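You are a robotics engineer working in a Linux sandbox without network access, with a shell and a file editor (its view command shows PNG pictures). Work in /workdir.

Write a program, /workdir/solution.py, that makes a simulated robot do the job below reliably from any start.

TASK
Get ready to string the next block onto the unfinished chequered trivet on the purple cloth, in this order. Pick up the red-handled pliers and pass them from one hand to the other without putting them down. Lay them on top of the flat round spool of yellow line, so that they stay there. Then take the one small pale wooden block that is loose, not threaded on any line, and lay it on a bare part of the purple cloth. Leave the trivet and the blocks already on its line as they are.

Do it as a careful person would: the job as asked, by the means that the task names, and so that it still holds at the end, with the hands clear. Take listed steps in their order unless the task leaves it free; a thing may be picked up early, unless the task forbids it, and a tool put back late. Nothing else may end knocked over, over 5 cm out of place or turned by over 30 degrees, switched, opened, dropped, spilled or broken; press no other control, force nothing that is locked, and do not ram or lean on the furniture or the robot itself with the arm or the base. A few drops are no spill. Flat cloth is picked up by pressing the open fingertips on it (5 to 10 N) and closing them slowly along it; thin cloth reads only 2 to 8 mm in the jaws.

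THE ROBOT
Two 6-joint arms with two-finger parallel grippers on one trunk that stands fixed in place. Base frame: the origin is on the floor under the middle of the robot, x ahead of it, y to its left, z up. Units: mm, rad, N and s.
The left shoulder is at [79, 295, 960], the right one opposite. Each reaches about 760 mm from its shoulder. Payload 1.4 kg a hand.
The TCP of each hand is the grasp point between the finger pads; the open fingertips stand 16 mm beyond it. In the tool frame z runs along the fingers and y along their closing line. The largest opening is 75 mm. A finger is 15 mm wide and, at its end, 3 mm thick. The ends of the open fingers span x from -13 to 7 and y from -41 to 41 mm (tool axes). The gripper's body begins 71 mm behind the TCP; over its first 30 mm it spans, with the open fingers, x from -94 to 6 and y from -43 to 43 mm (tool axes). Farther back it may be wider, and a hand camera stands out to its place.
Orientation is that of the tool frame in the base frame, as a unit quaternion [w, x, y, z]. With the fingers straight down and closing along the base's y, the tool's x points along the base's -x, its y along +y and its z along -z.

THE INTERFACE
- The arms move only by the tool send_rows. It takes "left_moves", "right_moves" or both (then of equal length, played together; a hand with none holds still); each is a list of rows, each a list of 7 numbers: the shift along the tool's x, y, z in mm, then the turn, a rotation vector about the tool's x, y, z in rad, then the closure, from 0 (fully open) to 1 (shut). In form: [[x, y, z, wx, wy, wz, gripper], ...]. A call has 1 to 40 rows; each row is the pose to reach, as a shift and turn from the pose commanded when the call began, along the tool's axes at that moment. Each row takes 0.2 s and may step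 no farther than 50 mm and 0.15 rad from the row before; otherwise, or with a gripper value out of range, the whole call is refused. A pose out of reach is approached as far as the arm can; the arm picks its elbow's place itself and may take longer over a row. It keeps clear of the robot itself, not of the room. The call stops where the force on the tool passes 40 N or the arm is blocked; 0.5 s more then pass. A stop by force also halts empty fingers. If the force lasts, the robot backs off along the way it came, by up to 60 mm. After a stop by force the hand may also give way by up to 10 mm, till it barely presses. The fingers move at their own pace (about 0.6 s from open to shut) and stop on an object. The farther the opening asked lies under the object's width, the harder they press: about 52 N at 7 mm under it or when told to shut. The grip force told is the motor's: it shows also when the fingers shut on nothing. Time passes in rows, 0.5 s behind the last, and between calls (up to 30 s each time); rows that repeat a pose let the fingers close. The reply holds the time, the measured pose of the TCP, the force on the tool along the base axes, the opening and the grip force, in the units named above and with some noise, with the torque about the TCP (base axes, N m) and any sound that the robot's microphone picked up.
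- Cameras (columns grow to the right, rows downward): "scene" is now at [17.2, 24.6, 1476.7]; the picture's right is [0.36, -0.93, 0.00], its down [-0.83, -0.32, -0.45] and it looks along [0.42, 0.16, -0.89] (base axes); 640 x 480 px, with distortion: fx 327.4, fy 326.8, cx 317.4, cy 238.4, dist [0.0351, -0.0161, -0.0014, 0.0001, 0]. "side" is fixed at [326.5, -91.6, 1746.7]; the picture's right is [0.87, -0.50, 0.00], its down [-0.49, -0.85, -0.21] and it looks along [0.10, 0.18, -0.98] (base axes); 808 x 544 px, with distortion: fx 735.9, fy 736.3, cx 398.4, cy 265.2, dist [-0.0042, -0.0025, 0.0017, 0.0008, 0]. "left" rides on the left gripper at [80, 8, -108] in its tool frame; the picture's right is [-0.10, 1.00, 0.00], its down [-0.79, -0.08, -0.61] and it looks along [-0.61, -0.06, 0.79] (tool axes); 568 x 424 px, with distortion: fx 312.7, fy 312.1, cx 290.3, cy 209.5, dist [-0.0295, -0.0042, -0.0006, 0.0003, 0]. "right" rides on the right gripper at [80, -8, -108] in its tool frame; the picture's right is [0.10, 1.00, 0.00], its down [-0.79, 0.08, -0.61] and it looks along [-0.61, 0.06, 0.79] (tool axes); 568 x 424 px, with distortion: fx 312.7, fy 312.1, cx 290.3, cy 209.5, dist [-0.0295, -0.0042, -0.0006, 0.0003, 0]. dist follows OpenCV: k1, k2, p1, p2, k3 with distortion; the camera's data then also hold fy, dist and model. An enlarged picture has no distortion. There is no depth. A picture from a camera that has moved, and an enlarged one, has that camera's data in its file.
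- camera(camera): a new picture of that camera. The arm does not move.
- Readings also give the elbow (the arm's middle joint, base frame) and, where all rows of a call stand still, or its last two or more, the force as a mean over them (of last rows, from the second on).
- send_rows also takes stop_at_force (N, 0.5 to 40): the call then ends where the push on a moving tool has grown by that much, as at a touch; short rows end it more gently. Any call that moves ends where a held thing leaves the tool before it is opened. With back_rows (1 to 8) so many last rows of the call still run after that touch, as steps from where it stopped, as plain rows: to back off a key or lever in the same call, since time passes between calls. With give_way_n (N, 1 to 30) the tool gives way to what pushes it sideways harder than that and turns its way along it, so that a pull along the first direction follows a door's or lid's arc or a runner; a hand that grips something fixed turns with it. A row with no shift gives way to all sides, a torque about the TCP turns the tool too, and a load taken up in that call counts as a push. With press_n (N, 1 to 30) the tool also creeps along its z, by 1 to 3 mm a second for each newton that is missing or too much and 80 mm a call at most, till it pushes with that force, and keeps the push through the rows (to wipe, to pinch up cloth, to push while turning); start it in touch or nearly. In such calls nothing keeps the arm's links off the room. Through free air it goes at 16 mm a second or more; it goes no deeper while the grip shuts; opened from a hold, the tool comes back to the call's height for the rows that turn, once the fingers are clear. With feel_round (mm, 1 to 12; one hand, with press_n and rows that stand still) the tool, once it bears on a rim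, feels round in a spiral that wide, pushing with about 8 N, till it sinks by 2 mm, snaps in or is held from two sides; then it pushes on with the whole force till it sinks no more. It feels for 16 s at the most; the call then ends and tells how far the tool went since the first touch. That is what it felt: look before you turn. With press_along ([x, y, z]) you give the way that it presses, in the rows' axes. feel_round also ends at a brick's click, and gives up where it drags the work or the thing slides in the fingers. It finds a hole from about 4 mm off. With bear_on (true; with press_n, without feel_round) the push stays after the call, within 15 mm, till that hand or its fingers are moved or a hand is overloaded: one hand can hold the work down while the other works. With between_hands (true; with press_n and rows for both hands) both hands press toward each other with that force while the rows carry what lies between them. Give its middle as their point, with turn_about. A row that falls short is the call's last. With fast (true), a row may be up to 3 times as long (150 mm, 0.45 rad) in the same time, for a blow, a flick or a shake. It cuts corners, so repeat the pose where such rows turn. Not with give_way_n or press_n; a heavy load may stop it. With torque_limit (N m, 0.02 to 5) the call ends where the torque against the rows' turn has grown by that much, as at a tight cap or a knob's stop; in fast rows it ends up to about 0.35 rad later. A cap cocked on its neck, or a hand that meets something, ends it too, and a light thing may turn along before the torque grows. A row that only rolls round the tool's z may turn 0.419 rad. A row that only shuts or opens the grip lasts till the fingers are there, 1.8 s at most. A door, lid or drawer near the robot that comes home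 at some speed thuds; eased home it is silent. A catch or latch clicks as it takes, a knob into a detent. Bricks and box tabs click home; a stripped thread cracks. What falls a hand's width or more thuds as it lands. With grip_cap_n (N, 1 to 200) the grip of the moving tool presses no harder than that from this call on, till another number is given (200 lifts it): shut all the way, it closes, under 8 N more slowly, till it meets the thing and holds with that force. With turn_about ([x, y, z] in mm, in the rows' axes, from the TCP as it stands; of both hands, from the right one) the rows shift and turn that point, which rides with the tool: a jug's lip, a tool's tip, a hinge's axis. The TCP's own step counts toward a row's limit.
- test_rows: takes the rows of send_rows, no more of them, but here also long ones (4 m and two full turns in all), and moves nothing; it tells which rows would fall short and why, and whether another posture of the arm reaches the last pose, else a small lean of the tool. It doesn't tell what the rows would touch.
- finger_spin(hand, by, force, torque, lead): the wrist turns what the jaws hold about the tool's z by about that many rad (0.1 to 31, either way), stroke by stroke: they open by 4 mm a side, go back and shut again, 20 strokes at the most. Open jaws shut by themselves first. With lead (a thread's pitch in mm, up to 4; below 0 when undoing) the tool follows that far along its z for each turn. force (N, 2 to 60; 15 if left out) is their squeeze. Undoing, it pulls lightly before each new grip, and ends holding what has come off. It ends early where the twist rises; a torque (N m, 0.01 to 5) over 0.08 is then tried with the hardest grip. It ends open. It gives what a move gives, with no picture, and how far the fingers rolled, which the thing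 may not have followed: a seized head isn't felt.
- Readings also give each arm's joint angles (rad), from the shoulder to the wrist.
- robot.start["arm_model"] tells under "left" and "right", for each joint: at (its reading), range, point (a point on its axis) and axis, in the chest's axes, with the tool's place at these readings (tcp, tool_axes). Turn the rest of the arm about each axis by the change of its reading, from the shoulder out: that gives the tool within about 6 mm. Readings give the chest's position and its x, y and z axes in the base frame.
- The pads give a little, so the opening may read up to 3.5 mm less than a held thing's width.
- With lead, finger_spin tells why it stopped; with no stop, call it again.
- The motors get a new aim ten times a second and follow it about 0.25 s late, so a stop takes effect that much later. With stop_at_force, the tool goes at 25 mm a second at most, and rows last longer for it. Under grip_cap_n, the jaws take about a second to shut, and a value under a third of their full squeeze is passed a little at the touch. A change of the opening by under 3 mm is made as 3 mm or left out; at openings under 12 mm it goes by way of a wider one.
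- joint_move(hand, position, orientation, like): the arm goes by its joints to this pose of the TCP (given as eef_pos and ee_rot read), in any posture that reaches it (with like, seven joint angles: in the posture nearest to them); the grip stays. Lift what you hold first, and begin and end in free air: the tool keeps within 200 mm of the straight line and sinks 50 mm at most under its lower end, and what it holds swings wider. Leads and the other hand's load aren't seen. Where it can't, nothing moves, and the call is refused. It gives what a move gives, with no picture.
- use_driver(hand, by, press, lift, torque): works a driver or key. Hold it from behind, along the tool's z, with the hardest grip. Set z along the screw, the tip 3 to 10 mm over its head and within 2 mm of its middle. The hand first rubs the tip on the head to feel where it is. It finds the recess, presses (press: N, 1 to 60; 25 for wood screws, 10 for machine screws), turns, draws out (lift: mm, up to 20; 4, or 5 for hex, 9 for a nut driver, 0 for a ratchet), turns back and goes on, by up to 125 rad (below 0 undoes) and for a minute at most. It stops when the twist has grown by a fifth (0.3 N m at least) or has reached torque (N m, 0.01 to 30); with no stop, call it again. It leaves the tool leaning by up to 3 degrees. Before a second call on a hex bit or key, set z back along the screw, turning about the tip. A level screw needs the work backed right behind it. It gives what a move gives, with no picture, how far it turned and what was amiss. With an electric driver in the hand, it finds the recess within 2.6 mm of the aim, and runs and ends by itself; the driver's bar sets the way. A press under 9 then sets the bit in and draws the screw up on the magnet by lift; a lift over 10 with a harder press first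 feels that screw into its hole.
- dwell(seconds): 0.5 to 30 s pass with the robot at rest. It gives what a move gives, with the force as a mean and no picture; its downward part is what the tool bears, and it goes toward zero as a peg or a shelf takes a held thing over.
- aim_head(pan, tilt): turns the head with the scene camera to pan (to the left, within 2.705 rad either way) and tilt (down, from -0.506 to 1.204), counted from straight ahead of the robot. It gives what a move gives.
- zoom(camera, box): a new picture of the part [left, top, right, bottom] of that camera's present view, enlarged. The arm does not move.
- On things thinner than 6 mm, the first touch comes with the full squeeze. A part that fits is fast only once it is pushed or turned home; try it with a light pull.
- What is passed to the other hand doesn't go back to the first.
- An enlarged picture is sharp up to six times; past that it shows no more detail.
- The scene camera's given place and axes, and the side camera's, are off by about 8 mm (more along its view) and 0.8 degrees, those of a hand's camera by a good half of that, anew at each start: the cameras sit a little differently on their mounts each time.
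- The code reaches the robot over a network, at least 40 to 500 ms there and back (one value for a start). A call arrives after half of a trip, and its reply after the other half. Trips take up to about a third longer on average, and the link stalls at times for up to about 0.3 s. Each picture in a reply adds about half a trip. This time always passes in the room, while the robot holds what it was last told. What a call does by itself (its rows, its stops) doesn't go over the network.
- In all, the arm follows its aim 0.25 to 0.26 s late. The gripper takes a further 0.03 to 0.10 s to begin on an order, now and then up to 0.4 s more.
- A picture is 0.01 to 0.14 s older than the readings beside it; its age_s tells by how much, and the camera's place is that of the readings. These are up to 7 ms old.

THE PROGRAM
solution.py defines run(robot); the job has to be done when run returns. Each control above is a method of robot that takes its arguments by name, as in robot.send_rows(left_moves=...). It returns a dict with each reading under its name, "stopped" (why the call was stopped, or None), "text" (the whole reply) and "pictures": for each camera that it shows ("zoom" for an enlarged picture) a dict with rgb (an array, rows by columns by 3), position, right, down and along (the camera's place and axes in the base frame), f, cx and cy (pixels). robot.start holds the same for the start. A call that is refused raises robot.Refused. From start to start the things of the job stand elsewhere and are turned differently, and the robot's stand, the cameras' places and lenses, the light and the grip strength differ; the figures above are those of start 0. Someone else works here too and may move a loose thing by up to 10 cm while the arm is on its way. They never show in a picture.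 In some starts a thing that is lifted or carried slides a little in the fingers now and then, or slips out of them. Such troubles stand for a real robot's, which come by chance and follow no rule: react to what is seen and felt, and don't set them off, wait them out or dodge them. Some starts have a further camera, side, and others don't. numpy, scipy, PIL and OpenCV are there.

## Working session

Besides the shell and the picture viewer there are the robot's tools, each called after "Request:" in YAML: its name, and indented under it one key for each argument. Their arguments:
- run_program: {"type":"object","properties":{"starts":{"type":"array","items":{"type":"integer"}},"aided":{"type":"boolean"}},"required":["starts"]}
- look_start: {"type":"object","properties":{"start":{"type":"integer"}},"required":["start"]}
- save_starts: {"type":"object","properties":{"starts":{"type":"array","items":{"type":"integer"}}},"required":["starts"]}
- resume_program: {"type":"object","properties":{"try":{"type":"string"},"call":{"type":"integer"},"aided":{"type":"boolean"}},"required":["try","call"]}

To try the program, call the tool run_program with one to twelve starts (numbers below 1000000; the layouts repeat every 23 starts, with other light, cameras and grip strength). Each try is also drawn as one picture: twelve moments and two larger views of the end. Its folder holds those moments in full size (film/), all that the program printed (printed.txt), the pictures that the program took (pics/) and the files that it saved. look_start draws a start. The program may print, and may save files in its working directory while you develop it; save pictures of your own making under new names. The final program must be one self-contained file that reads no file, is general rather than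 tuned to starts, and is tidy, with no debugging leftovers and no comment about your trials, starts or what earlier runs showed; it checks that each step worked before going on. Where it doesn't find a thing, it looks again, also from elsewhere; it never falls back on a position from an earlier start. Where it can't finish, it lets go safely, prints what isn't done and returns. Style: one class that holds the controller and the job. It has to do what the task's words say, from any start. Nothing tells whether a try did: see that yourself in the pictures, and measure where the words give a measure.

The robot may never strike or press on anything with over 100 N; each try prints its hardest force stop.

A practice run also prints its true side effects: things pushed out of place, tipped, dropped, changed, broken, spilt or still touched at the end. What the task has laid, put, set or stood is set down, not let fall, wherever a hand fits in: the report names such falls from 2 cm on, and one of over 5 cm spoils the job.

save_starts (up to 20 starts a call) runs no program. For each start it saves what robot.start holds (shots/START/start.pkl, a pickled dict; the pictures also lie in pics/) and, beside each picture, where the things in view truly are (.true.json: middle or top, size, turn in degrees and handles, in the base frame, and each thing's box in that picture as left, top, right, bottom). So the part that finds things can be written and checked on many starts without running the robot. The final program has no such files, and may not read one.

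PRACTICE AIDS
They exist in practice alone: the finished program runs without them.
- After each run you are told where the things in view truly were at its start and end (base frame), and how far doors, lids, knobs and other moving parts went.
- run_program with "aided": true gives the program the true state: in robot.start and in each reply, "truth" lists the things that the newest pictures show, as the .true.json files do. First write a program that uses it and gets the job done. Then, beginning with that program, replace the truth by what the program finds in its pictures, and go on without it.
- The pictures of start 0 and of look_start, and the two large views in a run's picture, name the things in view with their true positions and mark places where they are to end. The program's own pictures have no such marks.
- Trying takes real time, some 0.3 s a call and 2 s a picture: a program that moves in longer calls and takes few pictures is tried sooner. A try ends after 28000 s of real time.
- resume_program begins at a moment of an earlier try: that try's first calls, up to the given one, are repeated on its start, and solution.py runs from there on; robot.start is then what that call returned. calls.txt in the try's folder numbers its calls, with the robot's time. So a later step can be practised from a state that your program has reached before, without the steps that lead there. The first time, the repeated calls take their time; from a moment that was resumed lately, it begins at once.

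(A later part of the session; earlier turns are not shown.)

Request:
run_program:
  starts: [143,144,145,146,147,148,149,150,151,152,153,154]

```text
start 143: the program ran to its end; ended at 298 s after 116 calls; force stops 0; side effects: none; picture: runs/026_start143/film.png
truly, at the start (base frame, mm): pliers middle [228.0, 334.0, 768.0], turned -47.0 degrees; line spool middle [602.0, 40.0, 771.0], turned 57.0 degrees; pale wooden block middle [709.0, 131.0, 764.0], turned 30.0 degrees; microfibre cloth middle [491.0, 216.0, 761.0], its own corners [[456.0, 336.0, 762.0], [381.0, 153.0, 762.0], [527.0, 93.0, 762.0], [601.0, 282.0, 762.0]], 100% lying open; block pair middle [427.0, 191.0, 767.0], turned to -0.1 degrees (shut 0.0, open 16.0); block pair middle [434.0, 216.0, 767.0], turned to -0.1 degrees (shut 0.0, open 16.0); block pair middle [442.0, 241.0, 767.0], turned to -1.5 degrees (shut 0.0, open 16.0); block pair middle [449.0, 265.0, 767.0], turned to 0.0 degrees (shut 0.0, open 16.0); inner strung block middle [452.0, 186.0, 766.0], turned -17.0 degrees; block pair middle [459.0, 208.0, 766.0], turned to -0.1 degrees (shut 0.0, open 16.0); outer strung block middle [446.0, 160.0, 766.0], turned -3.0 degrees; block pair middle [466.0, 233.0, 766.0], turned to -0.8 degrees (shut 0.0, open 16.0); block pair middle [457.0, 290.0, 767.0], turned to 0.1 degrees (shut 0.0, open 16.0); working line middle [424.0, 116.0, 762.0]; block pair middle [474.0, 258.0, 766.0], turned to 0.0 degrees (shut 0.0, open 16.0); block pair middle [476.0, 176.0, 766.0], turned to -0.1 degrees (shut 0.0, open 16.0)
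truly, at the end (base frame, mm): pliers middle [591.0, 45.0, 790.0], turned 20.0 degrees; line spool middle [607.0, 42.0, 771.0], turned 57.0 degrees; pale wooden block middle [509.0, 125.0, 767.0], turned 11.0 degrees; microfibre cloth middle [492.0, 216.0, 761.0], its own corners [[456.0, 336.0, 762.0], [383.0, 152.0, 762.0], [529.0, 94.0, 762.0], [601.0, 282.0, 762.0]], 100% lying open; block pair middle [457.0, 290.0, 767.0], turned to 0.1 degrees (shut 0.0, open 16.0); rubber stamp middle [682.0, -307.0, 797.0], turned -135.0 degrees
truly, parts that move: block pair turns from 0 (shut) to 16 (open) degrees: -0.1 at the start, -0.1 to -0 on the way, -0 at the end; block pair turns from 0 (shut) to 16 (open) degrees: -0.1 at the start, -0.1 to -0 on the way, -0 at the end; block pair turns from 0 (shut) to 16 (open) degrees: -1.5 at the start, -1.5 to -1.5 on the way, -1.5 at the end; block pair turns from 0 (shut) to 16 (open) degrees: 0 at the start, 0 to 0.1 on the way, 0.1 at the end; block pair turns from 0 (shut) to 16 (open) degrees: -0.1 at the start, -0.1 to -0 on the way, -0 at the end; block pair turns from 0 (shut) to 16 (open) degrees: -0.8 at the start, -0.8 to -0.8 on the way, -0.8 at the end; block pair turns from 0 (shut) to 16 (open) degrees: 0.1 at the start, 0.1 to 0.1 on the way, 0.1 at the end; block pair turns from 0 (shut) to 16 (open) degrees: 0 at the start, 0 to 0 on the way, 0 at the end

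start 144: the program ran to its end; ended at 334 s after 116 calls; force stops 0; side effects: none; picture: runs/026_start144/film.png
truly, at the start (base frame, mm): pliers middle [369.0, 412.0, 768.0], turned 160.0 degrees; line spool middle [537.0, -39.0, 771.0], turned 101.0 degrees; pale wooden block middle [643.0, 47.0, 764.0], turned -141.0 degrees; microfibre cloth middle [491.0, 216.0, 761.0], its own corners [[456.0, 336.0, 762.0], [381.0, 153.0, 762.0], [527.0, 93.0, 762.0], [601.0, 282.0, 762.0]], 100% lying open; threading needle middle [447.0, 34.0, 761.0], turned -35.0 degrees; working line middle [424.0, 116.0, 762.0]; outer strung block middle [446.0, 160.0, 766.0], turned -3.0 degrees; spool line middle [534.0, -99.0, 764.0]; block pair middle [427.0, 191.0, 767.0], turned to -0.1 degrees (shut 0.0, open 16.0); inner strung block middle [452.0, 186.0, 766.0], turned -17.0 degrees; block pair middle [476.0, 176.0, 766.0], turned to -0.1 degrees (shut 0.0, open 16.0); block pair middle [434.0, 216.0, 767.0], turned to -0.1 degrees (shut 0.0, open 16.0); block pair middle [501.0, 169.0, 766.0], turned to -0.1 degrees (shut 0.0, open 16.0); block pair middle [459.0, 208.0, 766.0], turned to -0.1 degrees (shut 0.0, open 16.0); block pair middle [457.0, 290.0, 767.0], turned to 0.1 degrees (shut 0.0, open 16.0); block pair middle [484.0, 201.0, 766.0], turned to -0.1 degrees (shut 0.0, open 16.0)
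truly, at the end (base frame, mm): pliers middle [531.0, -29.0, 790.0], turned 10.0 degrees; line spool middle [538.0, -38.0, 771.0], turned 102.0 degrees; pale wooden block middle [502.0, 128.0, 767.0], turned -132.0 degrees; microfibre cloth middle [492.0, 215.0, 761.0], its own corners [[456.0, 336.0, 762.0], [386.0, 151.0, 762.0], [530.0, 94.0, 762.0], [601.0, 282.0, 762.0]], 100% lying open; spool line middle [536.0, -99.0, 764.0]; rubber stamp middle [682.0, -307.0, 797.0], turned -135.0 degrees
truly, parts that move: block pair turns from 0 (shut) to 16 (open) degrees: -0.1 at the start, -0.1 to -0.1 on the way, -0.1 at the end; block pair turns from 0 (shut) to 16 (open) degrees: -0.1 at the start, -0.1 to -0 on the way, -0 at the end; block pair turns from 0 (shut) to 16 (open) degrees: -0.1 at the start, -0.1 to -0 on the way, -0 at the end; block pair turns from 0 (shut) to 16 (open) degrees: -0.1 at the start, -0.1 to -0 on the way, -0 at the end; block pair turns from 0 (shut) to 16 (open) degrees: -0.1 at the start, -0.1 to -0 on the way, -0 at the end; block pair turns from 0 (shut) to 16 (open) degrees: 0.1 at the start, 0 to 0.1 on the way, 0 at the end; block pair turns from 0 (shut) to 16 (open) degrees: -0.1 at the start, -0.1 to -0.1 on the way, -0.1 at the end; block pair turns from 0 (shut) to 16 (open) degrees: -0.1 at the start, -0.1 to -0 on the way, -0 at the end

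start 145: the program ran to its end; ended at 291 s after 115 calls; force stops 0; side effects: none; picture: runs/026_start145/film.png
truly, at the start (base frame, mm): pliers middle [228.0, 317.0, 768.0], turned -46.0 degrees; line spool middle [557.0, -103.0, 771.0], turned 35.0 degrees; pale wooden block middle [709.0, -11.0, 764.0], turned 85.0 degrees; microfibre cloth middle [562.0, 216.0, 761.0], its own corners [[527.0, 336.0, 762.0], [452.0, 153.0, 762.0], [598.0, 93.0, 762.0], [672.0, 282.0, 762.0]], 100% lying open; spool line middle [500.0, -124.0, 763.0]; block pair middle [497.0, 191.0, 767.0], turned to -0.1 degrees (shut 0.0, open 16.0); block pair middle [505.0, 216.0, 767.0], turned to -0.1 degrees (shut 0.0, open 16.0); working line middle [495.0, 116.0, 762.0]; outer strung block middle [517.0, 160.0, 766.0], turned -3.0 degrees; block pair middle [512.0, 241.0, 767.0], turned to -1.5 degrees (shut 0.0, open 16.0); inner strung block middle [523.0, 186.0, 766.0], turned -17.0 degrees; block pair middle [530.0, 208.0, 766.0], turned to -0.1 degrees (shut 0.0, open 16.0); block pair middle [520.0, 265.0, 767.0], turned to 0.0 degrees (shut 0.0, open 16.0); block pair middle [537.0, 233.0, 766.0], turned to -0.8 degrees (shut 0.0, open 16.0); block pair middle [547.0, 176.0, 766.0], turned to -0.1 degrees (shut 0.0, open 16.0); block pair middle [527.0, 290.0, 767.0], turned to 0.1 degrees (shut 0.0, open 16.0)
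truly, at the end (base frame, mm): pliers middle [548.0, -98.0, 790.0], turned 30.0 degrees; line spool middle [560.0, -101.0, 771.0], turned 36.0 degrees; pale wooden block middle [578.0, 127.0, 767.0], turned 89.0 degrees; microfibre cloth middle [562.0, 216.0, 761.0], its own corners [[527.0, 336.0, 762.0], [453.0, 152.0, 762.0], [598.0, 93.0, 762.0], [672.0, 282.0, 762.0]], 100% lying open; spool line middle [504.0, -124.0, 763.0]
truly, parts that move: block pair turns from 0 (shut) to 16 (open) degrees: -0.1 at the start, -0.1 to -0 on the way, -0 at the end; block pair turns from 0 (shut) to 16 (open) degrees: -0.1 at the start, -0.1 to -0 on the way, -0 at the end; block pair turns from 0 (shut) to 16 (open) degrees: -1.5 at the start, -1.5 to -1.5 on the way, -1.5 at the end; block pair turns from 0 (shut) to 16 (open) degrees: -0.1 at the start, -0.1 to -0 on the way, -0 at the end; block pair turns from 0 (shut) to 16 (open) degrees: 0 at the start, 0 to 0.1 on the way, 0.1 at the end; block pair turns from 0 (shut) to 16 (open) degrees: -0.8 at the start, -0.8 to -0.8 on the way, -0.8 at the end; block pair turns from 0 (shut) to 16 (open) degrees: -0.1 at the start, -0.1 to -0 on the way, -0 at the end; block pair turns from 0 (shut) to 16 (open) degrees: 0.1 at the start, 0.1 to 0.1 on the way, 0.1 at the end

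start 146: the program ran to its end; ended at 364 s after 142 calls; force stops 0; side effects: none; picture: runs/026_start146/film.png
truly, at the start (base frame, mm): pliers middle [322.0, 296.0, 768.0], turned -93.0 degrees; line spool middle [618.0, -54.0, 771.0], turned 124.0 degrees; pale wooden block middle [711.0, -13.0, 764.0], turned -103.0 degrees; microfibre cloth middle [562.0, 216.0, 761.0], its own corners [[527.0, 336.0, 762.0], [452.0, 153.0, 762.0], [598.0, 93.0, 762.0], [672.0, 282.0, 762.0]], 100% lying open; block pair middle [497.0, 191.0, 767.0], turned to -0.1 degrees (shut 0.0, open 16.0); working line middle [495.0, 116.0, 762.0]; block pair middle [505.0, 216.0, 767.0], turned to -0.1 degrees (shut 0.0, open 16.0); outer strung block middle [517.0, 160.0, 766.0], turned -3.0 degrees; inner strung block middle [523.0, 186.0, 766.0], turned -17.0 degrees; block pair middle [512.0, 241.0, 767.0], turned to -1.5 degrees (shut 0.0, open 16.0); block pair middle [530.0, 208.0, 766.0], turned to -0.1 degrees (shut 0.0, open 16.0); block pair middle [547.0, 176.0, 766.0], turned to -0.1 degrees (shut 0.0, open 16.0); block pair middle [520.0, 265.0, 767.0], turned to 0.0 degrees (shut 0.0, open 16.0); block pair middle [537.0, 233.0, 766.0], turned to -0.8 degrees (shut 0.0, open 16.0); block pair middle [554.0, 201.0, 766.0], turned to -0.1 degrees (shut 0.0, open 16.0); block pair middle [545.0, 258.0, 766.0], turned to 0.0 degrees (shut 0.0, open 16.0)
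truly, at the end (base frame, mm): pliers middle [609.0, -54.0, 790.0], turned 29.0 degrees; line spool middle [620.0, -53.0, 771.0], turned 123.0 degrees; pale wooden block middle [574.0, 126.0, 767.0], turned -104.0 degrees; microfibre cloth middle [564.0, 215.0, 761.0], its own corners [[526.0, 335.0, 762.0], [458.0, 149.0, 762.0], [602.0, 94.0, 762.0], [672.0, 282.0, 762.0]], 100% lying open
truly, parts that move: block pair turns from 0 (shut) to 16 (open) degrees: -0.1 at the start, -0.1 to -0.1 on the way, -0.1 at the end; block pair turns from 0 (shut) to 16 (open) degrees: -0.1 at the start, -0.1 to -0.1 on the way, -0.1 at the end; block pair turns from 0 (shut) to 16 (open) degrees: -1.5 at the start, -1.5 to -1.5 on the way, -1.5 at the end; block pair turns from 0 (shut) to 16 (open) degrees: -0.1 at the start, -0.1 to -0.1 on the way, -0.1 at the end; block pair turns from 0 (shut) to 16 (open) degrees: -0.1 at the start, -0.1 to -0.1 on the way, -0.1 at the end; block pair turns from 0 (shut) to 16 (open) degrees: 0 at the start, 0 to 0 on the way, 0 at the end; block pair turns from 0 (shut) to 16 (open) degrees: -0.8 at the start, -0.8 to -0.8 on the way, -0.8 at the end; block pair turns from 0 (shut) to 16 (open) degrees: -0.1 at the start, -0.1 to -0.1 on the way, -0.1 at the end

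start 147: the program ran to its end; ended at 257 s after 99 calls; force stops 0; side effects: none; picture: runs/026_start147/film.png
truly, at the start (base frame, mm): pliers middle [261.0, 399.0, 768.0], turned -40.0 degrees; line spool middle [462.0, -32.0, 771.0], turned 138.0 degrees; pale wooden block middle [648.0, 144.0, 764.0], turned 165.0 degrees; microfibre cloth middle [456.0, 251.0, 761.0], its own corners [[421.0, 372.0, 762.0], [345.0, 188.0, 762.0], [491.0, 129.0, 762.0], [566.0, 317.0, 762.0]], 100% lying open; block pair middle [399.0, 251.0, 767.0], turned to -0.1 degrees (shut 0.0, open 16.0); block pair middle [406.0, 276.0, 767.0], turned to -1.5 degrees (shut 0.0, open 16.0); block pair middle [391.0, 227.0, 767.0], turned to -0.1 degrees (shut 0.0, open 16.0); block pair middle [423.0, 244.0, 766.0], turned to -0.1 degrees (shut 0.0, open 16.0); block pair middle [414.0, 301.0, 767.0], turned to 0.0 degrees (shut 0.0, open 16.0); block pair middle [431.0, 268.0, 766.0], turned to -0.8 degrees (shut 0.0, open 16.0); inner strung block middle [417.0, 221.0, 766.0], turned -17.0 degrees; block pair middle [438.0, 293.0, 766.0], turned to 0.0 degrees (shut 0.0, open 16.0); outer strung block middle [410.0, 196.0, 766.0], turned -3.0 degrees; block pair middle [448.0, 236.0, 766.0], turned to -0.1 degrees (shut 0.0, open 16.0); block pair middle [421.0, 325.0, 767.0], turned to 0.1 degrees (shut 0.0, open 16.0); unfinished trivet middle [456.0, 261.0, 766.0], turned -107.0 degrees
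truly, at the end (base frame, mm): pliers middle [455.0, -23.0, 790.0], turned 0.0 degrees; line spool middle [463.0, -32.0, 771.0], turned 138.0 degrees; pale wooden block middle [474.0, 159.0, 767.0], turned 170.0 degrees; microfibre cloth middle [458.0, 250.0, 761.0], its own corners [[420.0, 370.0, 762.0], [352.0, 184.0, 762.0], [497.0, 129.0, 762.0], [565.0, 318.0, 762.0]], 100% lying open; spool line middle [498.0, -82.0, 764.0]; block pair middle [421.0, 324.0, 767.0], turned to 0.0 degrees (shut 0.0, open 16.0); block pair middle [414.0, 299.0, 767.0], turned to 0.0 degrees (shut 0.0, open 16.0); rubber stamp middle [647.0, -272.0, 797.0], turned -135.0 degrees; block pair middle [406.0, 275.0, 767.0], turned to -1.5 degrees (shut 0.0, open 16.0); block pair middle [446.0, 317.0, 766.0], turned to 0.0 degrees (shut 0.0, open 16.0); block pair middle [399.0, 250.0, 767.0], turned to -0.0 degrees (shut 0.0, open 16.0); block pair middle [438.0, 292.0, 766.0], turned to 0.0 degrees (shut 0.0, open 16.0)
truly, parts that move: block pair turns from 0 (shut) to 16 (open) degrees: -0.1 at the start, -0.1 to -0.1 on the way, -0.1 at the end; block pair turns from 0 (shut) to 16 (open) degrees: -1.5 at the start, -1.5 to -1.5 on the way, -1.5 at the end; block pair turns from 0 (shut) to 16 (open) degrees: -0.1 at the start, -0.1 to -0.1 on the way, -0.1 at the end; block pair turns from 0 (shut) to 16 (open) degrees: -0.1 at the start, -0.1 to -0.1 on the way, -0.1 at the end; block pair turns from 0 (shut) to 16 (open) degrees: 0 at the start, 0 to 0 on the way, 0 at the end; block pair turns from 0 (shut) to 16 (open) degrees: -0.8 at the start, -0.8 to -0.8 on the way, -0.8 at the end; block pair turns from 0 (shut) to 16 (open) degrees: 0 at the start, 0 to 0 on the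 way, 0 at the end; block pair turns from 0 (shut) to 16 (open) degrees: -0.1 at the start, -0.1 to -0.1 on the way, -0.1 at the end

start 148: the program ran to its end; ended at 251 s after 101 calls; force stops 0; side effects: none; picture: runs/026_start148/film.png
truly, at the start (base frame, mm): pliers middle [271.0, 441.0, 768.0], turned -113.0 degrees; line spool middle [451.0, -52.0, 771.0], turned 62.0 degrees; pale wooden block middle [600.0, 71.0, 764.0], turned 149.0 degrees; microfibre cloth middle [456.0, 251.0, 761.0], its own corners [[421.0, 371.0, 762.0], [345.0, 188.0, 762.0], [492.0, 129.0, 762.0], [566.0, 317.0, 762.0]], 100% lying open; block pair middle [406.0, 276.0, 767.0], turned to -1.5 degrees (shut 0.0, open 16.0); block pair middle [399.0, 251.0, 767.0], turned to -0.1 degrees (shut 0.0, open 16.0); block pair middle [414.0, 301.0, 767.0], turned to 0.0 degrees (shut 0.0, open 16.0); block pair middle [391.0, 226.0, 767.0], turned to -0.1 degrees (shut 0.0, open 16.0); block pair middle [431.0, 268.0, 766.0], turned to -0.8 degrees (shut 0.0, open 16.0); block pair middle [424.0, 244.0, 766.0], turned to -0.1 degrees (shut 0.0, open 16.0); block pair middle [421.0, 325.0, 767.0], turned to 0.1 degrees (shut 0.0, open 16.0); inner strung block middle [417.0, 221.0, 766.0], turned -17.0 degrees; block pair middle [438.0, 293.0, 766.0], turned to 0.0 degrees (shut 0.0, open 16.0); block pair middle [446.0, 318.0, 766.0], turned to 0.1 degrees (shut 0.0, open 16.0); unfinished trivet middle [456.0, 261.0, 766.0], turned -107.0 degrees; block pair middle [448.0, 236.0, 766.0], turned to -0.1 degrees (shut 0.0, open 16.0)
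truly, at the end (base frame, mm): pliers middle [455.0, -60.0, 790.0], turned 139.0 degrees; line spool middle [453.0, -52.0, 771.0], turned 62.0 degrees; pale wooden block middle [466.0, 164.0, 766.0], turned 153.0 degrees; microfibre cloth middle [456.0, 251.0, 761.0], its own corners [[421.0, 371.0, 762.0], [348.0, 187.0, 762.0], [493.0, 129.0, 762.0], [566.0, 317.0, 762.0]], 100% lying open; spool line middle [412.0, -98.0, 763.0]; block pair middle [421.0, 325.0, 767.0], turned to 0.1 degrees (shut 0.0, open 16.0); block pair middle [414.0, 301.0, 767.0], turned to 0.1 degrees (shut 0.0, open 16.0); rubber stamp middle [647.0, -272.0, 797.0], turned -135.0 degrees; block pair middle [406.0, 276.0, 767.0], turned to -1.5 degrees (shut 0.0, open 16.0); block pair middle [446.0, 318.0, 766.0], turned to 0.1 degrees (shut 0.0, open 16.0); block pair middle [399.0, 251.0, 767.0], turned to -0.0 degrees (shut 0.0, open 16.0); block pair middle [438.0, 293.0, 766.0], turned to 0.0 degrees (shut 0.0, open 16.0); block pair middle [431.0, 268.0, 766.0], turned to -0.8 degrees (shut 0.0, open 16.0); block pair middle [391.0, 226.0, 767.0], turned to -0.0 degrees (shut 0.0, open 16.0); block pair middle [471.0, 310.0, 766.0], turned to 0.1 degrees (shut 0.0, open 16.0); block pair middle [424.0, 244.0, 766.0], turned to -0.0 degrees (shut 0.0, open 16.0)
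truly, parts that move: block pair turns from 0 (shut) to 16 (open) degrees: -1.5 at the start, -1.5 to -1.5 on the way, -1.5 at the end; block pair turns from 0 (shut) to 16 (open) degrees: -0.1 at the start, -0.1 to -0.1 on the way, -0.1 at the end; block pair turns from 0 (shut) to 16 (open) degrees: 0 at the start, 0 to 0.1 on the way, 0.1 at the end; block pair turns from 0 (shut) to 16 (open) degrees: -0.1 at the start, -0.1 to -0 on the way, -0 at the end; block pair turns from 0 (shut) to 16 (open) degrees: -0.8 at the start, -0.8 to -0.8 on the way, -0.8 at the end; block pair turns from 0 (shut) to 16 (open) degrees: -0.1 at the start, -0.1 to -0 on the way, -0 at the end; block pair turns from 0 (shut) to 16 (open) degrees: 0.1 at the start, 0.1 to 0.1 on the way, 0.1 at the end; block pair turns from 0 (shut) to 16 (open) degrees: 0 at the start, 0 to 0 on the way, 0 at the end

start 149: the program ran to its end; ended at 254 s after 99 calls; force stops 0; side effects: none; picture: runs/026_start149/film.png
truly, at the start (base frame, mm): pliers middle [250.0, 446.0, 768.0], turned -75.0 degrees; line spool middle [498.0, -86.0, 771.0], turned 109.0 degrees; pale wooden block middle [561.0, 46.0, 764.0], turned 63.0 degrees; microfibre cloth middle [491.0, 216.0, 761.0], its own corners [[456.0, 336.0, 762.0], [381.0, 153.0, 762.0], [527.0, 93.0, 762.0], [601.0, 282.0, 762.0]], 100% lying open; threading needle middle [447.0, 34.0, 761.0], turned -35.0 degrees; spool line middle [504.0, -147.0, 764.0]; working line middle [424.0, 116.0, 762.0]; outer strung block middle [446.0, 160.0, 766.0], turned -3.0 degrees; block pair middle [427.0, 191.0, 767.0], turned to -0.1 degrees (shut 0.0, open 16.0); inner strung block middle [452.0, 186.0, 766.0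], turned -17.0 degrees; block pair middle [476.0, 176.0, 766.0], turned to -0.1 degrees (shut 0.0, open 16.0); block pair middle [457.0, 290.0, 767.0], turned to 0.1 degrees (shut 0.0, open 16.0); block pair middle [501.0, 169.0, 766.0], turned to -0.1 degrees (shut 0.0, open 16.0); block pair middle [434.0, 216.0, 767.0], turned to -0.1 degrees (shut 0.0, open 16.0); block pair middle [526.0, 161.0, 767.0], turned to -0.1 degrees (shut 0.0, open 16.0); line tail middle [547.0, 141.0, 764.0]
truly, at the end (base frame, mm): pliers middle [493.0, -75.0, 790.0], turned -11.0 degrees; line spool middle [499.0, -86.0, 771.0], turned 110.0 degrees; pale wooden block middle [508.0, 127.0, 767.0], turned 50.0 degrees; microfibre cloth middle [491.0, 216.0, 761.0], its own corners [[456.0, 336.0, 762.0], [381.0, 153.0, 762.0], [527.0, 93.0, 762.0], [601.0, 282.0, 762.0]], 100% lying open; spool line middle [504.0, -147.0, 764.0]; block pair middle [457.0, 290.0, 767.0], turned to 0.1 degrees (shut 0.0, open 16.0); rubber stamp middle [682.0, -308.0, 797.0], turned -135.0 degrees; block pair middle [449.0, 265.0, 767.0], turned to 0.1 degrees (shut 0.0, open 16.0)
truly, parts that move: block pair turns from 0 (shut) to 16 (open) degrees: -0.1 at the start, -0.1 to -0.1 on the way, -0.1 at the end; block pair turns from 0 (shut) to 16 (open) degrees: -0.1 at the start, -0.1 to -0 on the way, -0 at the end; block pair turns from 0 (shut) to 16 (open) degrees: 0.1 at the start, 0.1 to 0.1 on the way, 0.1 at the end; block pair turns from 0 (shut) to 16 (open) degrees: -0.1 at the start, -0.1 to -0 on the way, -0 at the end; block pair turns from 0 (shut) to 16 (open) degrees: -0.1 at the start, -0.1 to -0.1 on the way, -0.1 at the end; block pair turns from 0 (shut) to 16 (open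) degrees: -0.1 at the start, -0.1 to -0 on the way, -0 at the end; block pair turns from 0 (shut) to 16 (open) degrees: -0.1 at the start, -0.1 to -0 on the way, -0 at the end; block pair turns from 0 (shut) to 16 (open) degrees: 0 at the start, 0 to 0.1 on the way, 0.1 at the end

start 150: the program ran to its end; ended at 319 s after 121 calls; force stops 0; side effects: none; picture: runs/026_start150/film.png
truly, at the start (base frame, mm): pliers middle [271.0, 432.0, 768.0], turned -25.0 degrees; line spool middle [566.0, -11.0, 771.0], turned -78.0 degrees; pale wooden block middle [676.0, 28.0, 764.0], turned 15.0 degrees; microfibre cloth middle [491.0, 216.0, 761.0], its own corners [[456.0, 336.0, 762.0], [381.0, 153.0, 762.0], [527.0, 93.0, 762.0], [601.0, 282.0, 762.0]], 100% lying open; block pair middle [427.0, 191.0, 767.0], turned to -0.1 degrees (shut 0.0, open 16.0); block pair middle [434.0, 216.0, 767.0], turned to -0.1 degrees (shut 0.0, open 16.0); block pair middle [442.0, 241.0, 767.0], turned to -1.5 degrees (shut 0.0, open 16.0); outer strung block middle [446.0, 160.0, 766.0], turned -3.0 degrees; inner strung block middle [452.0, 186.0, 766.0], turned -17.0 degrees; block pair middle [459.0, 208.0, 766.0], turned to -0.1 degrees (shut 0.0, open 16.0); working line middle [424.0, 116.0, 762.0]; block pair middle [449.0, 265.0, 767.0], turned to 0.0 degrees (shut 0.0, open 16.0); block pair middle [466.0, 233.0, 766.0], turned to -0.8 degrees (shut 0.0, open 16.0); block pair middle [476.0, 176.0, 766.0], turned to -0.1 degrees (shut 0.0, open 16.0); block pair middle [484.0, 201.0, 766.0], turned to -0.1 degrees (shut 0.0, open 16.0); block pair middle [474.0, 258.0, 766.0], turned to 0.0 degrees (shut 0.0, open 16.0)
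truly, at the end (base frame, mm): pliers middle [559.0, -4.0, 790.0], turned 10.0 degrees; line spool middle [567.0, -11.0, 771.0], turned -77.0 degrees; pale wooden block middle [509.0, 125.0, 767.0], turned 50.0 degrees; microfibre cloth middle [491.0, 216.0, 761.0], its own corners [[456.0, 336.0, 762.0], [382.0, 153.0, 762.0], [527.0, 94.0, 762.0], [601.0, 282.0, 762.0]], 100% lying open; rubber stamp middle [682.0, -307.0, 797.0], turned -135.0 degrees
truly, parts that move: block pair turns from 0 (shut) to 16 (open) degrees: -0.1 at the start, -0.1 to -0 on the way, -0 at the end; block pair turns from 0 (shut) to 16 (open) degrees: -0.1 at the start, -0.1 to -0 on the way, -0 at the end; block pair turns from 0 (shut) to 16 (open) degrees: -1.5 at the start, -1.5 to -1.5 on the way, -1.5 at the end; block pair turns from 0 (shut) to 16 (open) degrees: -0.1 at the start, -0.1 to -0 on the way, -0 at the end; block pair turns from 0 (shut) to 16 (open) degrees: 0 at the start, 0 to 0.1 on the way, 0.1 at the end; block pair turns from 0 (shut) to 16 (open) degrees: -0.8 at the start, -0.8 to -0.8 on the way, -0.8 at the end; block pair turns from 0 (shut) to 16 (open) degrees: -0.1 at the start, -0.1 to -0 on the way, -0 at the end; block pair turns from 0 (shut) to 16 (open) degrees: -0.1 at the start, -0.1 to -0 on the way, -0 at the end

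start 151: the program ran to its end; ended at 279 s after 113 calls; force stops 0; side effects: none; picture: runs/026_start151/film.png
truly, at the start (base frame, mm): pliers middle [262.0, 303.0, 768.0], turned -165.0 degrees; line spool middle [506.0, -79.0, 771.0], turned -57.0 degrees; pale wooden block middle [662.0, 0.0, 764.0], turned -81.0 degrees; microfibre cloth middle [491.0, 216.0, 761.0], its own corners [[456.0, 336.0, 762.0], [381.0, 153.0, 762.0], [527.0, 93.0, 762.0], [601.0, 282.0, 762.0]], 100% lying open; block pair middle [434.0, 216.0, 767.0], turned to -0.1 degrees (shut 0.0, open 16.0); block pair middle [427.0, 191.0, 767.0], turned to -0.1 degrees (shut 0.0, open 16.0); block pair middle [442.0, 241.0, 767.0], turned to -1.5 degrees (shut 0.0, open 16.0); block pair middle [449.0, 265.0, 767.0], turned to 0.0 degrees (shut 0.0, open 16.0); block pair middle [459.0, 208.0, 766.0], turned to -0.1 degrees (shut 0.0, open 16.0); inner strung block middle [452.0, 186.0, 766.0], turned -17.0 degrees; block pair middle [466.0, 233.0, 766.0], turned to -0.8 degrees (shut 0.0, open 16.0); block pair middle [457.0, 290.0, 767.0], turned to 0.1 degrees (shut 0.0, open 16.0); block pair middle [474.0, 258.0, 766.0], turned to 0.0 degrees (shut 0.0, open 16.0); outer strung block middle [446.0, 160.0, 766.0], turned -3.0 degrees; block pair middle [481.0, 282.0, 766.0], turned to 0.1 degrees (shut 0.0, open 16.0); block pair middle [484.0, 201.0, 766.0], turned to -0.1 degrees (shut 0.0, open 16.0)
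truly, at the end (base frame, mm): pliers middle [508.0, -67.0, 790.0], turned -40.0 degrees; line spool middle [507.0, -79.0, 771.0], turned -57.0 degrees; pale wooden block middle [502.0, 129.0, 767.0], turned -70.0 degrees; microfibre cloth middle [491.0, 216.0, 761.0], its own corners [[456.0, 336.0, 762.0], [381.0, 153.0, 762.0], [527.0, 93.0, 762.0], [601.0, 282.0, 762.0]], 100% lying open; spool line middle [487.0, -22.0, 764.0]; rubber stamp middle [682.0, -308.0, 797.0], turned -135.0 degrees; block pair middle [457.0, 290.0, 767.0], turned to 0.1 degrees (shut 0.0, open 16.0)
truly, parts that move: block pair turns from 0 (shut) to 16 (open) degrees: -0.1 at the start, -0.1 to -0.1 on the way, -0.1 at the end; block pair turns from 0 (shut) to 16 (open) degrees: -0.1 at the start, -0.1 to -0 on the way, -0 at the end; block pair turns from 0 (shut) to 16 (open) degrees: -1.5 at the start, -1.5 to -1.5 on the way, -1.5 at the end; block pair turns from 0 (shut) to 16 (open) degrees: 0 at the start, 0 to 0 on the way, 0 at the end; block pair turns from 0 (shut) to 16 (open) degrees: -0.1 at the start, -0.1 to -0 on the way, -0 at the end; block pair turns from 0 (shut) to 16 (open) degrees: -0.8 at the start, -0.8 to -0.8 on the way, -0.8 at the end; block pair turns from 0 (shut) to 16 (open) degrees: 0.1 at the start, 0.1 to 0.1 on the way, 0.1 at the end; block pair turns from 0 (shut) to 16 (open) degrees: 0 at the start, 0 to 0 on the way, 0 at the end

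start 152: the program ran to its end; ended at 324 s after 124 calls; force stops 0; side effects: none; picture: runs/026_start152/film.png
truly, at the start (base frame, mm): pliers middle [168.0, 451.0, 768.0], turned -97.0 degrees; line spool middle [407.0, -93.0, 771.0], turned -126.0 degrees; pale wooden block middle [551.0, 161.0, 764.0], turned -34.0 degrees; microfibre cloth middle [421.0, 216.0, 761.0], its own corners [[386.0, 336.0, 762.0], [310.0, 153.0, 762.0], [456.0, 93.0, 762.0], [530.0, 282.0, 762.0]], 100% lying open; threading needle middle [377.0, 34.0, 761.0], turned -35.0 degrees; working line middle [353.0, 116.0, 762.0]; spool line middle [453.0, -53.0, 764.0]; outer strung block middle [375.0, 160.0, 766.0], turned -3.0 degrees; block pair middle [356.0, 191.0, 767.0], turned to -0.1 degrees (shut 0.0, open 16.0); inner strung block middle [381.0, 186.0, 766.0], turned -17.0 degrees; block pair middle [405.0, 176.0, 766.0], turned to -0.1 degrees (shut 0.0, open 16.0); block pair middle [430.0, 169.0, 766.0], turned to -0.1 degrees (shut 0.0, open 16.0); block pair middle [386.0, 290.0, 767.0], turned to 0.1 degrees (shut 0.0, open 16.0); block pair middle [363.0, 216.0, 767.0], turned to -0.1 degrees (shut 0.0, open 16.0); block pair middle [455.0, 161.0, 767.0], turned to -0.1 degrees (shut 0.0, open 16.0); block pair middle [388.0, 208.0, 766.0], turned to -0.1 degrees (shut 0.0, open 16.0)
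truly, at the end (base frame, mm): pliers middle [407.0, -80.0, 790.0], turned -40.0 degrees; line spool middle [407.0, -93.0, 771.0], turned -126.0 degrees; pale wooden block middle [432.0, 124.0, 767.0], turned -28.0 degrees; microfibre cloth middle [420.0, 216.0, 761.0], its own corners [[386.0, 336.0, 762.0], [310.0, 153.0, 762.0], [456.0, 93.0, 762.0], [530.0, 281.0, 762.0]], 100% lying open; rubber stamp middle [612.0, -308.0, 797.0], turned -135.0 degrees; block pair middle [386.0, 290.0, 767.0], turned to 0.1 degrees (shut 0.0, open 16.0); block pair middle [378.0, 265.0, 767.0], turned to 0.1 degrees (shut 0.0, open 16.0); block pair middle [371.0, 241.0, 767.0], turned to -1.5 degrees (shut 0.0, open 16.0); block pair middle [411.0, 282.0, 766.0], turned to 0.1 degrees (shut 0.0, open 16.0); block pair middle [403.0, 258.0, 766.0], turned to 0.1 degrees (shut 0.0, open 16.0); block pair middle [363.0, 216.0, 767.0], turned to -0.0 degrees (shut 0.0, open 16.0); spool line middle [453.0, -53.0, 764.0]; block pair middle [396.0, 233.0, 766.0], turned to -0.8 degrees (shut 0.0, open 16.0); block pair middle [435.0, 275.0, 766.0], turned to 0.1 degrees (shut 0.0, open 16.0); block pair middle [356.0, 191.0, 767.0], turned to -0.0 degrees (shut 0.0, open 16.0); block pair middle [388.0, 208.0, 766.0], turned to -0.0 degrees (shut 0.0, open 16.0)
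truly, parts that move: block pair turns from 0 (shut) to 16 (open) degrees: -0.1 at the start, -0.1 to -0 on the way, -0 at the end; block pair turns from 0 (shut) to 16 (open) degrees: -0.1 at the start, -0.1 to -0.1 on the way, -0.1 at the end; block pair turns from 0 (shut) to 16 (open) degrees: -0.1 at the start, -0.1 to -0 on the way, -0.1 at the end; block pair turns from 0 (shut) to 16 (open) degrees: 0.1 at the start, 0.1 to 0.1 on the way, 0.1 at the end; block pair turns from 0 (shut) to 16 (open) degrees: -0.1 at the start, -0.1 to -0 on the way, -0 at the end; block pair turns from 0 (shut) to 16 (open) degrees: -0.1 at the start, -0.1 to -0.1 on the way, -0.1 at the end; block pair turns from 0 (shut) to 16 (open) degrees: -0.1 at the start, -0.1 to -0 on the way, -0 at the end; block pair turns from 0 (shut) to 16 (open) degrees: 0 at the start, 0 to 0.1 on the way, 0.1 at the end

start 153: the program ran to its end; ended at 276 s after 98 calls; force stops 0; side effects: none; picture: runs/026_start153/film.png
truly, at the start (base frame, mm): pliers middle [593.0, 298.0, 768.0], turned -18.0 degrees; line spool middle [498.0, -179.0, 771.0], turned 96.0 degrees; pale wooden block middle [618.0, -202.0, 764.0], turned 94.0 degrees; microfibre cloth middle [550.0, 55.0, 761.0], its own corners [[610.0, 165.0, 762.0], [427.0, 89.0, 762.0], [489.0, -57.0, 762.0], [674.0, 24.0, 762.0]], 100% lying open; dark wooden block middle [432.0, -299.0, 768.0], turned -61.0 degrees; dark wooden block middle [443.0, -328.0, 776.0], turned 4.0 degrees; dark wooden block middle [460.0, -311.0, 776.0], turned -21.0 degrees; dark wooden block middle [453.0, -309.0, 768.0], turned -93.0 degrees; dark wooden block middle [435.0, -334.0, 768.0], turned -100.0 degrees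; spool line middle [489.0, -239.0, 764.0]; dark wooden block middle [468.0, -308.0, 768.0], turned -96.0 degrees; green dish middle [450.0, -335.0, 772.0], turned 180.0 degrees; dark wooden block middle [450.0, -338.0, 768.0], turned -96.0 degrees; dark wooden block middle [456.0, -345.0, 776.0], turned -14.0 degrees; dark wooden block middle [439.0, -363.0, 776.0], turned -30.0 degrees; dark wooden block middle [432.0, -362.0, 768.0], turned -99.0 degrees
truly, at the end (base frame, mm): pliers middle [491.0, -171.0, 790.0], turned -1.0 degrees; line spool middle [498.0, -179.0, 771.0], turned 95.0 degrees; pale wooden block middle [491.0, -13.0, 767.0], turned 90.0 degrees; microfibre cloth middle [550.0, 55.0, 761.0], its own corners [[610.0, 165.0, 762.0], [428.0, 88.0, 762.0], [489.0, -56.0, 762.0], [674.0, 24.0, 762.0]], 100% lying open; rubber stamp middle [315.0, -450.0, 797.0], turned 180.0 degrees; dark wooden block middle [439.0, -363.0, 776.0], turned -30.0 degrees; dark wooden block middle [432.0, -362.0, 768.0], turned -99.0 degrees; dark wooden block middle [443.0, -328.0, 776.0], turned 4.0 degrees; dark wooden block middle [435.0, -334.0, 768.0], turned -100.0 degrees; dark wooden block middle [446.0, -367.0, 768.0], turned -98.0 degrees; dark wooden block middle [432.0, -299.0, 768.0], turned -61.0 degrees; dark wooden block middle [456.0, -345.0, 776.0], turned -14.0 degrees; dark wooden block middle [450.0, -338.0, 768.0], turned -96.0 degrees; green dish middle [450.0, -335.0, 772.0], turned 180.0 degrees; dark wooden block middle [460.0, -311.0, 776.0], turned -21.0 degrees; dark wooden block middle [453.0, -309.0, 768.0], turned -93.0 degrees
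truly, parts that move: block pair turns from 0 (shut) to 16 (open) degrees: 0.1 at the start, 0.1 to 0.1 on the way, 0.1 at the end; block pair turns from 0 (shut) to 16 (open) degrees: 0 at the start, 0 to 0 on the way, 0 at the end; block pair turns from 0 (shut) to 16 (open) degrees: 0.1 at the start, 0.1 to 0.1 on the way, 0.1 at the end; block pair turns from 0 (shut) to 16 (open) degrees: 0 at the start, 0 to 0 on the way, 0 at the end; block pair turns from 0 (shut) to 16 (open) degrees: -1.5 at the start, -1.5 to -1.5 on the way, -1.5 at the end; block pair turns from 0 (shut) to 16 (open) degrees: 0.1 at the start, 0.1 to 0.1 on the way, 0.1 at the end; block pair turns from 0 (shut) to 16 (open) degrees: 0 at the start, 0 to 0 on the way, 0 at the end; block pair turns from 0 (shut) to 16 (open) degrees: -0.8 at the start, -0.8 to -0.8 on the way, -0.8 at the end

start 154: the program ran to its end; ended at 276 s after 99 calls; force stops 0; side effects: none; picture: runs/026_start154/film.png
truly, at the start (base frame, mm): pliers middle [310.0, 410.0, 768.0], turned 150.0 degrees; line spool middle [502.0, -62.0, 771.0], turned 21.0 degrees; pale wooden block middle [617.0, 16.0, 764.0], turned -38.0 degrees; microfibre cloth middle [491.0, 216.0, 761.0], its own corners [[456.0, 336.0, 762.0], [381.0, 153.0, 762.0], [527.0, 93.0, 762.0], [601.0, 282.0, 762.0]], 100% lying open; block pair middle [442.0, 241.0, 767.0], turned to -1.5 degrees (shut 0.0, open 16.0); block pair middle [434.0, 216.0, 767.0], turned to -0.1 degrees (shut 0.0, open 16.0); block pair middle [449.0, 265.0, 767.0], turned to 0.0 degrees (shut 0.0, open 16.0); block pair middle [427.0, 191.0, 767.0], turned to -0.1 degrees (shut 0.0, open 16.0); block pair middle [457.0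, 290.0, 767.0], turned to 0.1 degrees (shut 0.0, open 16.0); block pair middle [466.0, 233.0, 766.0], turned to -0.8 degrees (shut 0.0, open 16.0); block pair middle [459.0, 208.0, 766.0], turned to -0.1 degrees (shut 0.0, open 16.0); block pair middle [474.0, 258.0, 766.0], turned to 0.0 degrees (shut 0.0, open 16.0); spool line middle [442.0, -70.0, 764.0]; inner strung block middle [452.0, 186.0, 766.0], turned -17.0 degrees; block pair middle [481.0, 282.0, 766.0], turned to 0.1 degrees (shut 0.0, open 16.0); outer strung block middle [446.0, 160.0, 766.0], turned -3.0 degrees
truly, at the end (base frame, mm): pliers middle [495.0, -52.0, 790.0], turned 10.0 degrees; line spool middle [504.0, -62.0, 771.0], turned 20.0 degrees; pale wooden block middle [508.0, 126.0, 767.0], turned -39.0 degrees; microfibre cloth middle [491.0, 216.0, 761.0], its own corners [[456.0, 336.0, 762.0], [381.0, 153.0, 762.0], [527.0, 93.0, 762.0], [601.0, 282.0, 762.0]], 100% lying open; spool line middle [443.0, -68.0, 764.0]; rubber stamp middle [682.0, -308.0, 797.0], turned -135.0 degrees
truly, parts that move: block pair turns from 0 (shut) to 16 (open) degrees: -1.5 at the start, -1.5 to -1.5 on the way, -1.5 at the end; block pair turns from 0 (shut) to 16 (open) degrees: -0.1 at the start, -0.1 to -0 on the way, -0 at the end; block pair turns from 0 (shut) to 16 (open) degrees: 0 at the start, 0 to 0.1 on the way, 0.1 at the end; block pair turns from 0 (shut) to 16 (open) degrees: -0.1 at the start, -0.1 to -0 on the way, -0 at the end; block pair turns from 0 (shut) to 16 (open) degrees: 0.1 at the start, 0.1 to 0.1 on the way, 0.1 at the end; block pair turns from 0 (shut) to 16 (open) degrees: -0.8 at the start, -0.8 to -0.8 on the way, -0.8 at the end; block pair turns from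 0 (shut) to 16 (open) degrees: -0.1 at the start, -0.1 to -0 on the way, -0 at the end; block pair turns from 0 (shut) to 16 (open) degrees: 0 at the start, 0 to 0.1 on the way, 0.1 at the end
```

```bash
cd /workdir && for d in runs/026_*; do echo "$d: $(wc -c < $d/printed.txt) bytes printed: $(cat $d/printed.txt | head -3)"; done; ls runs/026_start146; cat dev/t18.py
```

```text
runs/026_start143: 0 bytes printed: 
runs/026_start144: 0 bytes printed: 
runs/026_start145: 0 bytes printed: 
runs/026_start146: 0 bytes printed: 
runs/026_start147: 0 bytes printed: 
runs/026_start148: 0 bytes printed: 
runs/026_start149: 0 bytes printed: 
runs/026_start150: 0 bytes printed: 
runs/026_start151: 0 bytes printed: 
runs/026_start152: 0 bytes printed: 
runs/026_start153: 0 bytes printed: 
runs/026_start154: 0 bytes printed: 
calls.txt
film
film.png
pics
printed.txt
solution.py
import sys,glob; sys.path.insert(0,'/workdir/dev')
from harness import *
def margins(block,yaw,cloth):
    n=np.array([np.cos(np.radians(73)),np.sin(np.radians(73))]); t=np.array([n[1],-n[0]])
    d=np.array(block[:2])-np.array(cloth[:2])
    c,s=np.cos(np.radians(yaw)),np.sin(np.radians(yaw))
    P=d+np.array([[12.5*a*c-6.5*b*s,12.5*a*s+6.5*b*c] for a in(-1,1) for b in(-1,1)])
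    edge=np.array([10,-47])@n-13
    A,B,C=np.array([-110,-63]),np.array([36,-123]),np.array([110,66])
    def off(P,A,B):
        u=(B-A)/np.linalg.norm(B-A); return (P-A)@np.array([-u[1],u[0]])
    return 'rel %s yaw %4d  trivet gap %.0f  edge %.0f  far edge %.0f | centre: %.0f %.0f %.0f'%(d,yaw,edge-(P@n).max(),off(P,A,B).min(),off(P,B,C).min(),edge-d@n,off(d,A,B),off(d,B,C))
if __name__=='__main__':
  for pat in sys.argv[1:]:
    for d in sorted(glob.glob('/workdir/runs/%s*'%pat)):
        try: log=pickle.load(open(d+'/log.pkl','rb'))
        except Exception: continue
        T=log[-1]['T']
        if 'pale wooden block' not in T: continue
        b=T['pale wooden block']; c=log[5]['T']['microfibre cloth']['centre']
        print(d[-12:],b['centre'][2],margins(b['centre'],b['yaw'],c))
```

View /workdir/runs/026_start146/film.png

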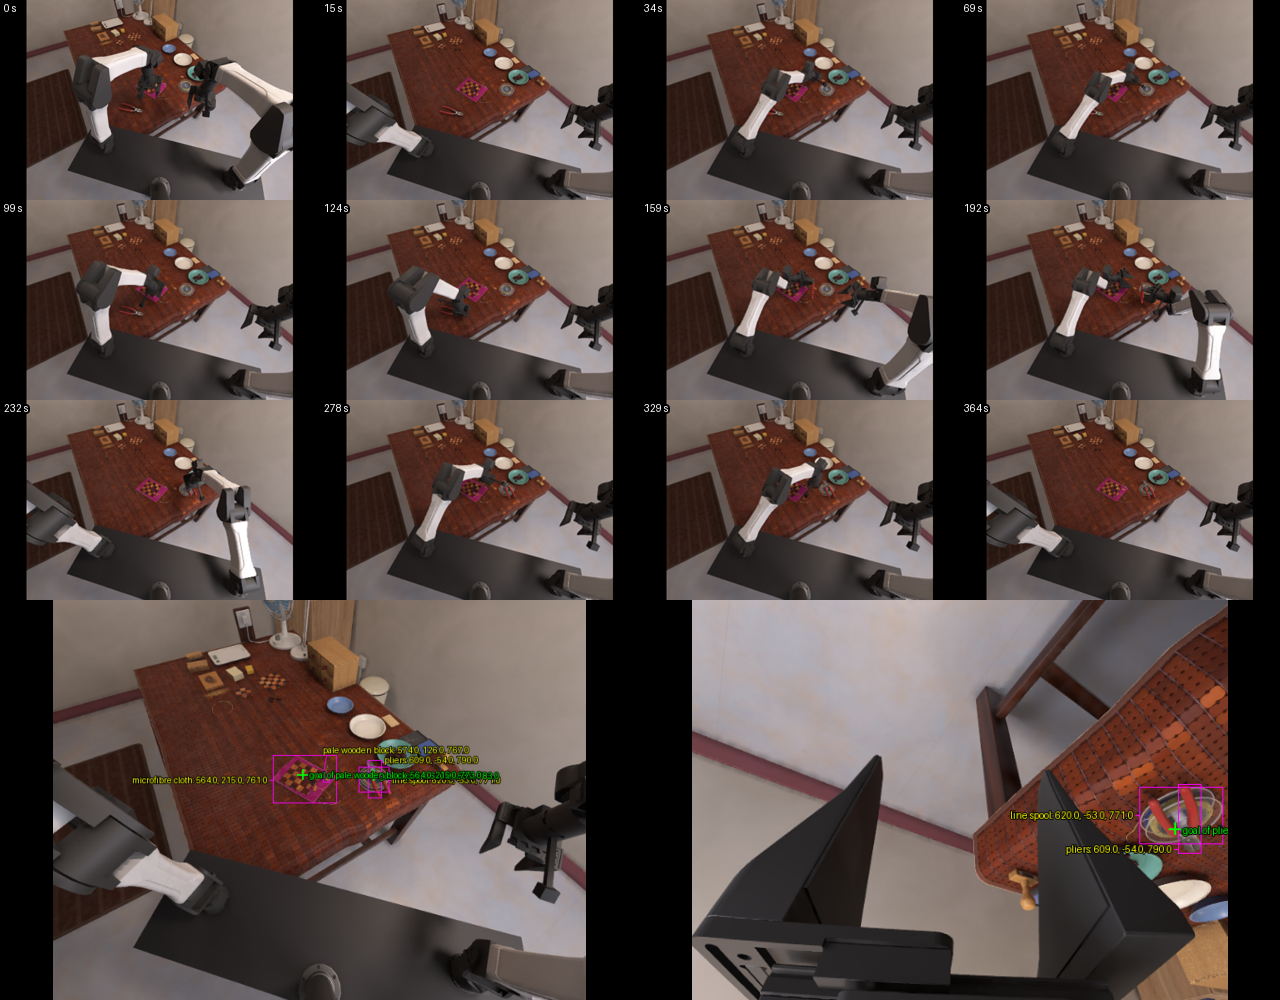

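View /workdir/runs/026_start153/film.png

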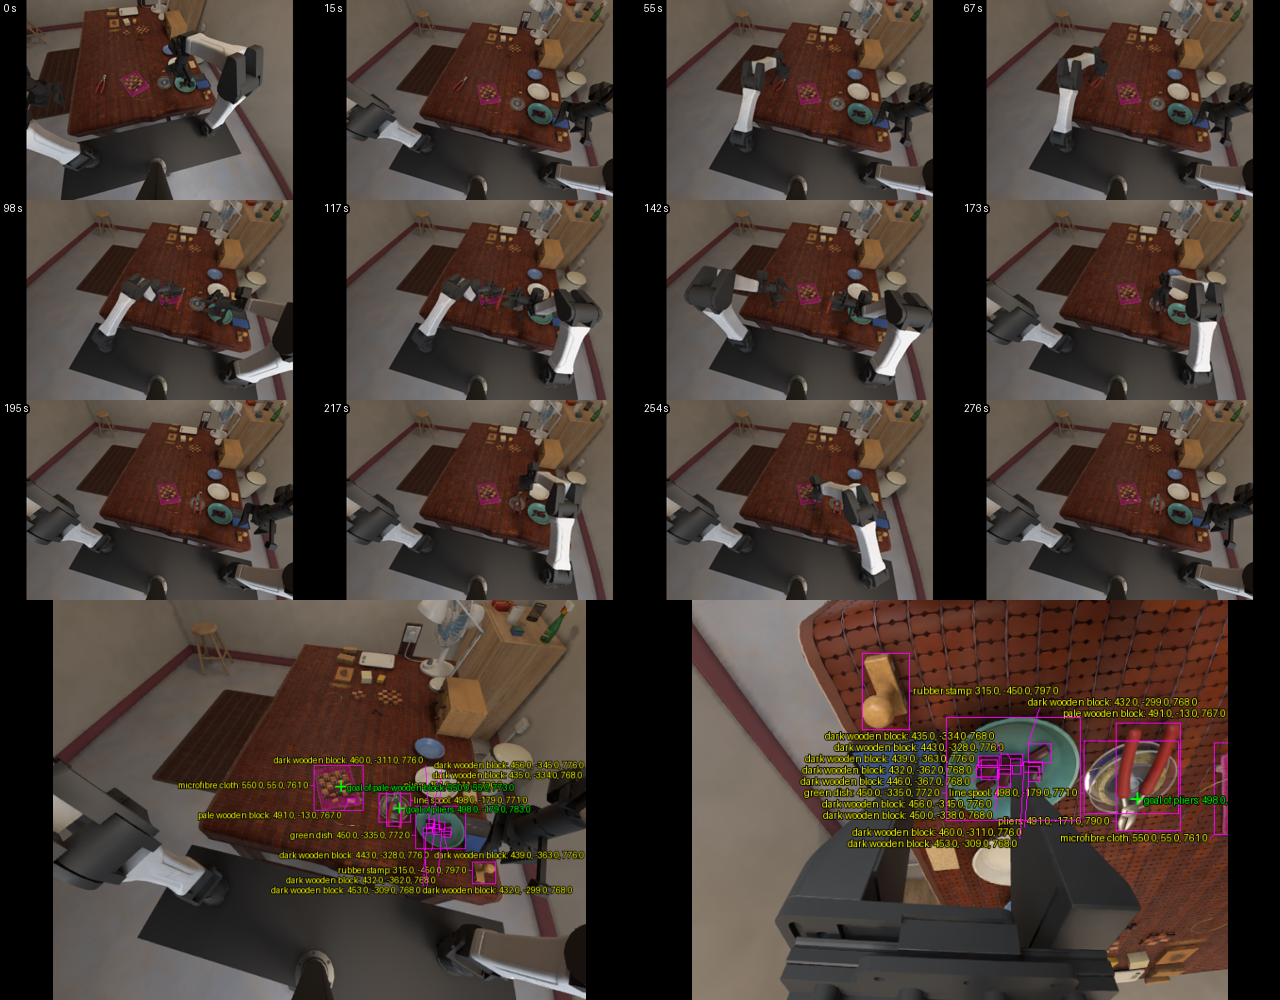

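```bash
cd /workdir && head -30 runs/026_start146/calls.txt | cut -c1-220; grep -ihE "stop|left the|slip|thud|sound|heard" runs/026_*/calls.txt | cut -c1-200 | sort | uniq -c | sort -rn | head -20
```

```text
1 0.1 s camera
2 0.5 s camera
3 8.9 s send_rows
4 13.8 s send_rows
5 14.9 s aim_head
6 15.0 s camera
7 15.1 s zoom
8 15.2 s zoom
9 15.3 s zoom
10 15.4 s zoom
11 22.4 s send_rows
12 28.7 s send_rows
13 33.9 s send_rows
14 34.0 s camera
15 37.0 s send_rows
16 37.1 s camera
17 40.0 s send_rows
18 40.0 s camera
19 43.2 s send_rows
20 43.3 s camera
21 44.4 s send_rows
22 50.9 s send_rows
23 51.7 s send_rows
24 55.7 s send_rows
25 55.8 s camera
26 63.8 s send_rows
27 63.8 s camera
28 66.4 s send_rows
29 66.5 s camera
30 69.4 s send_rows
```

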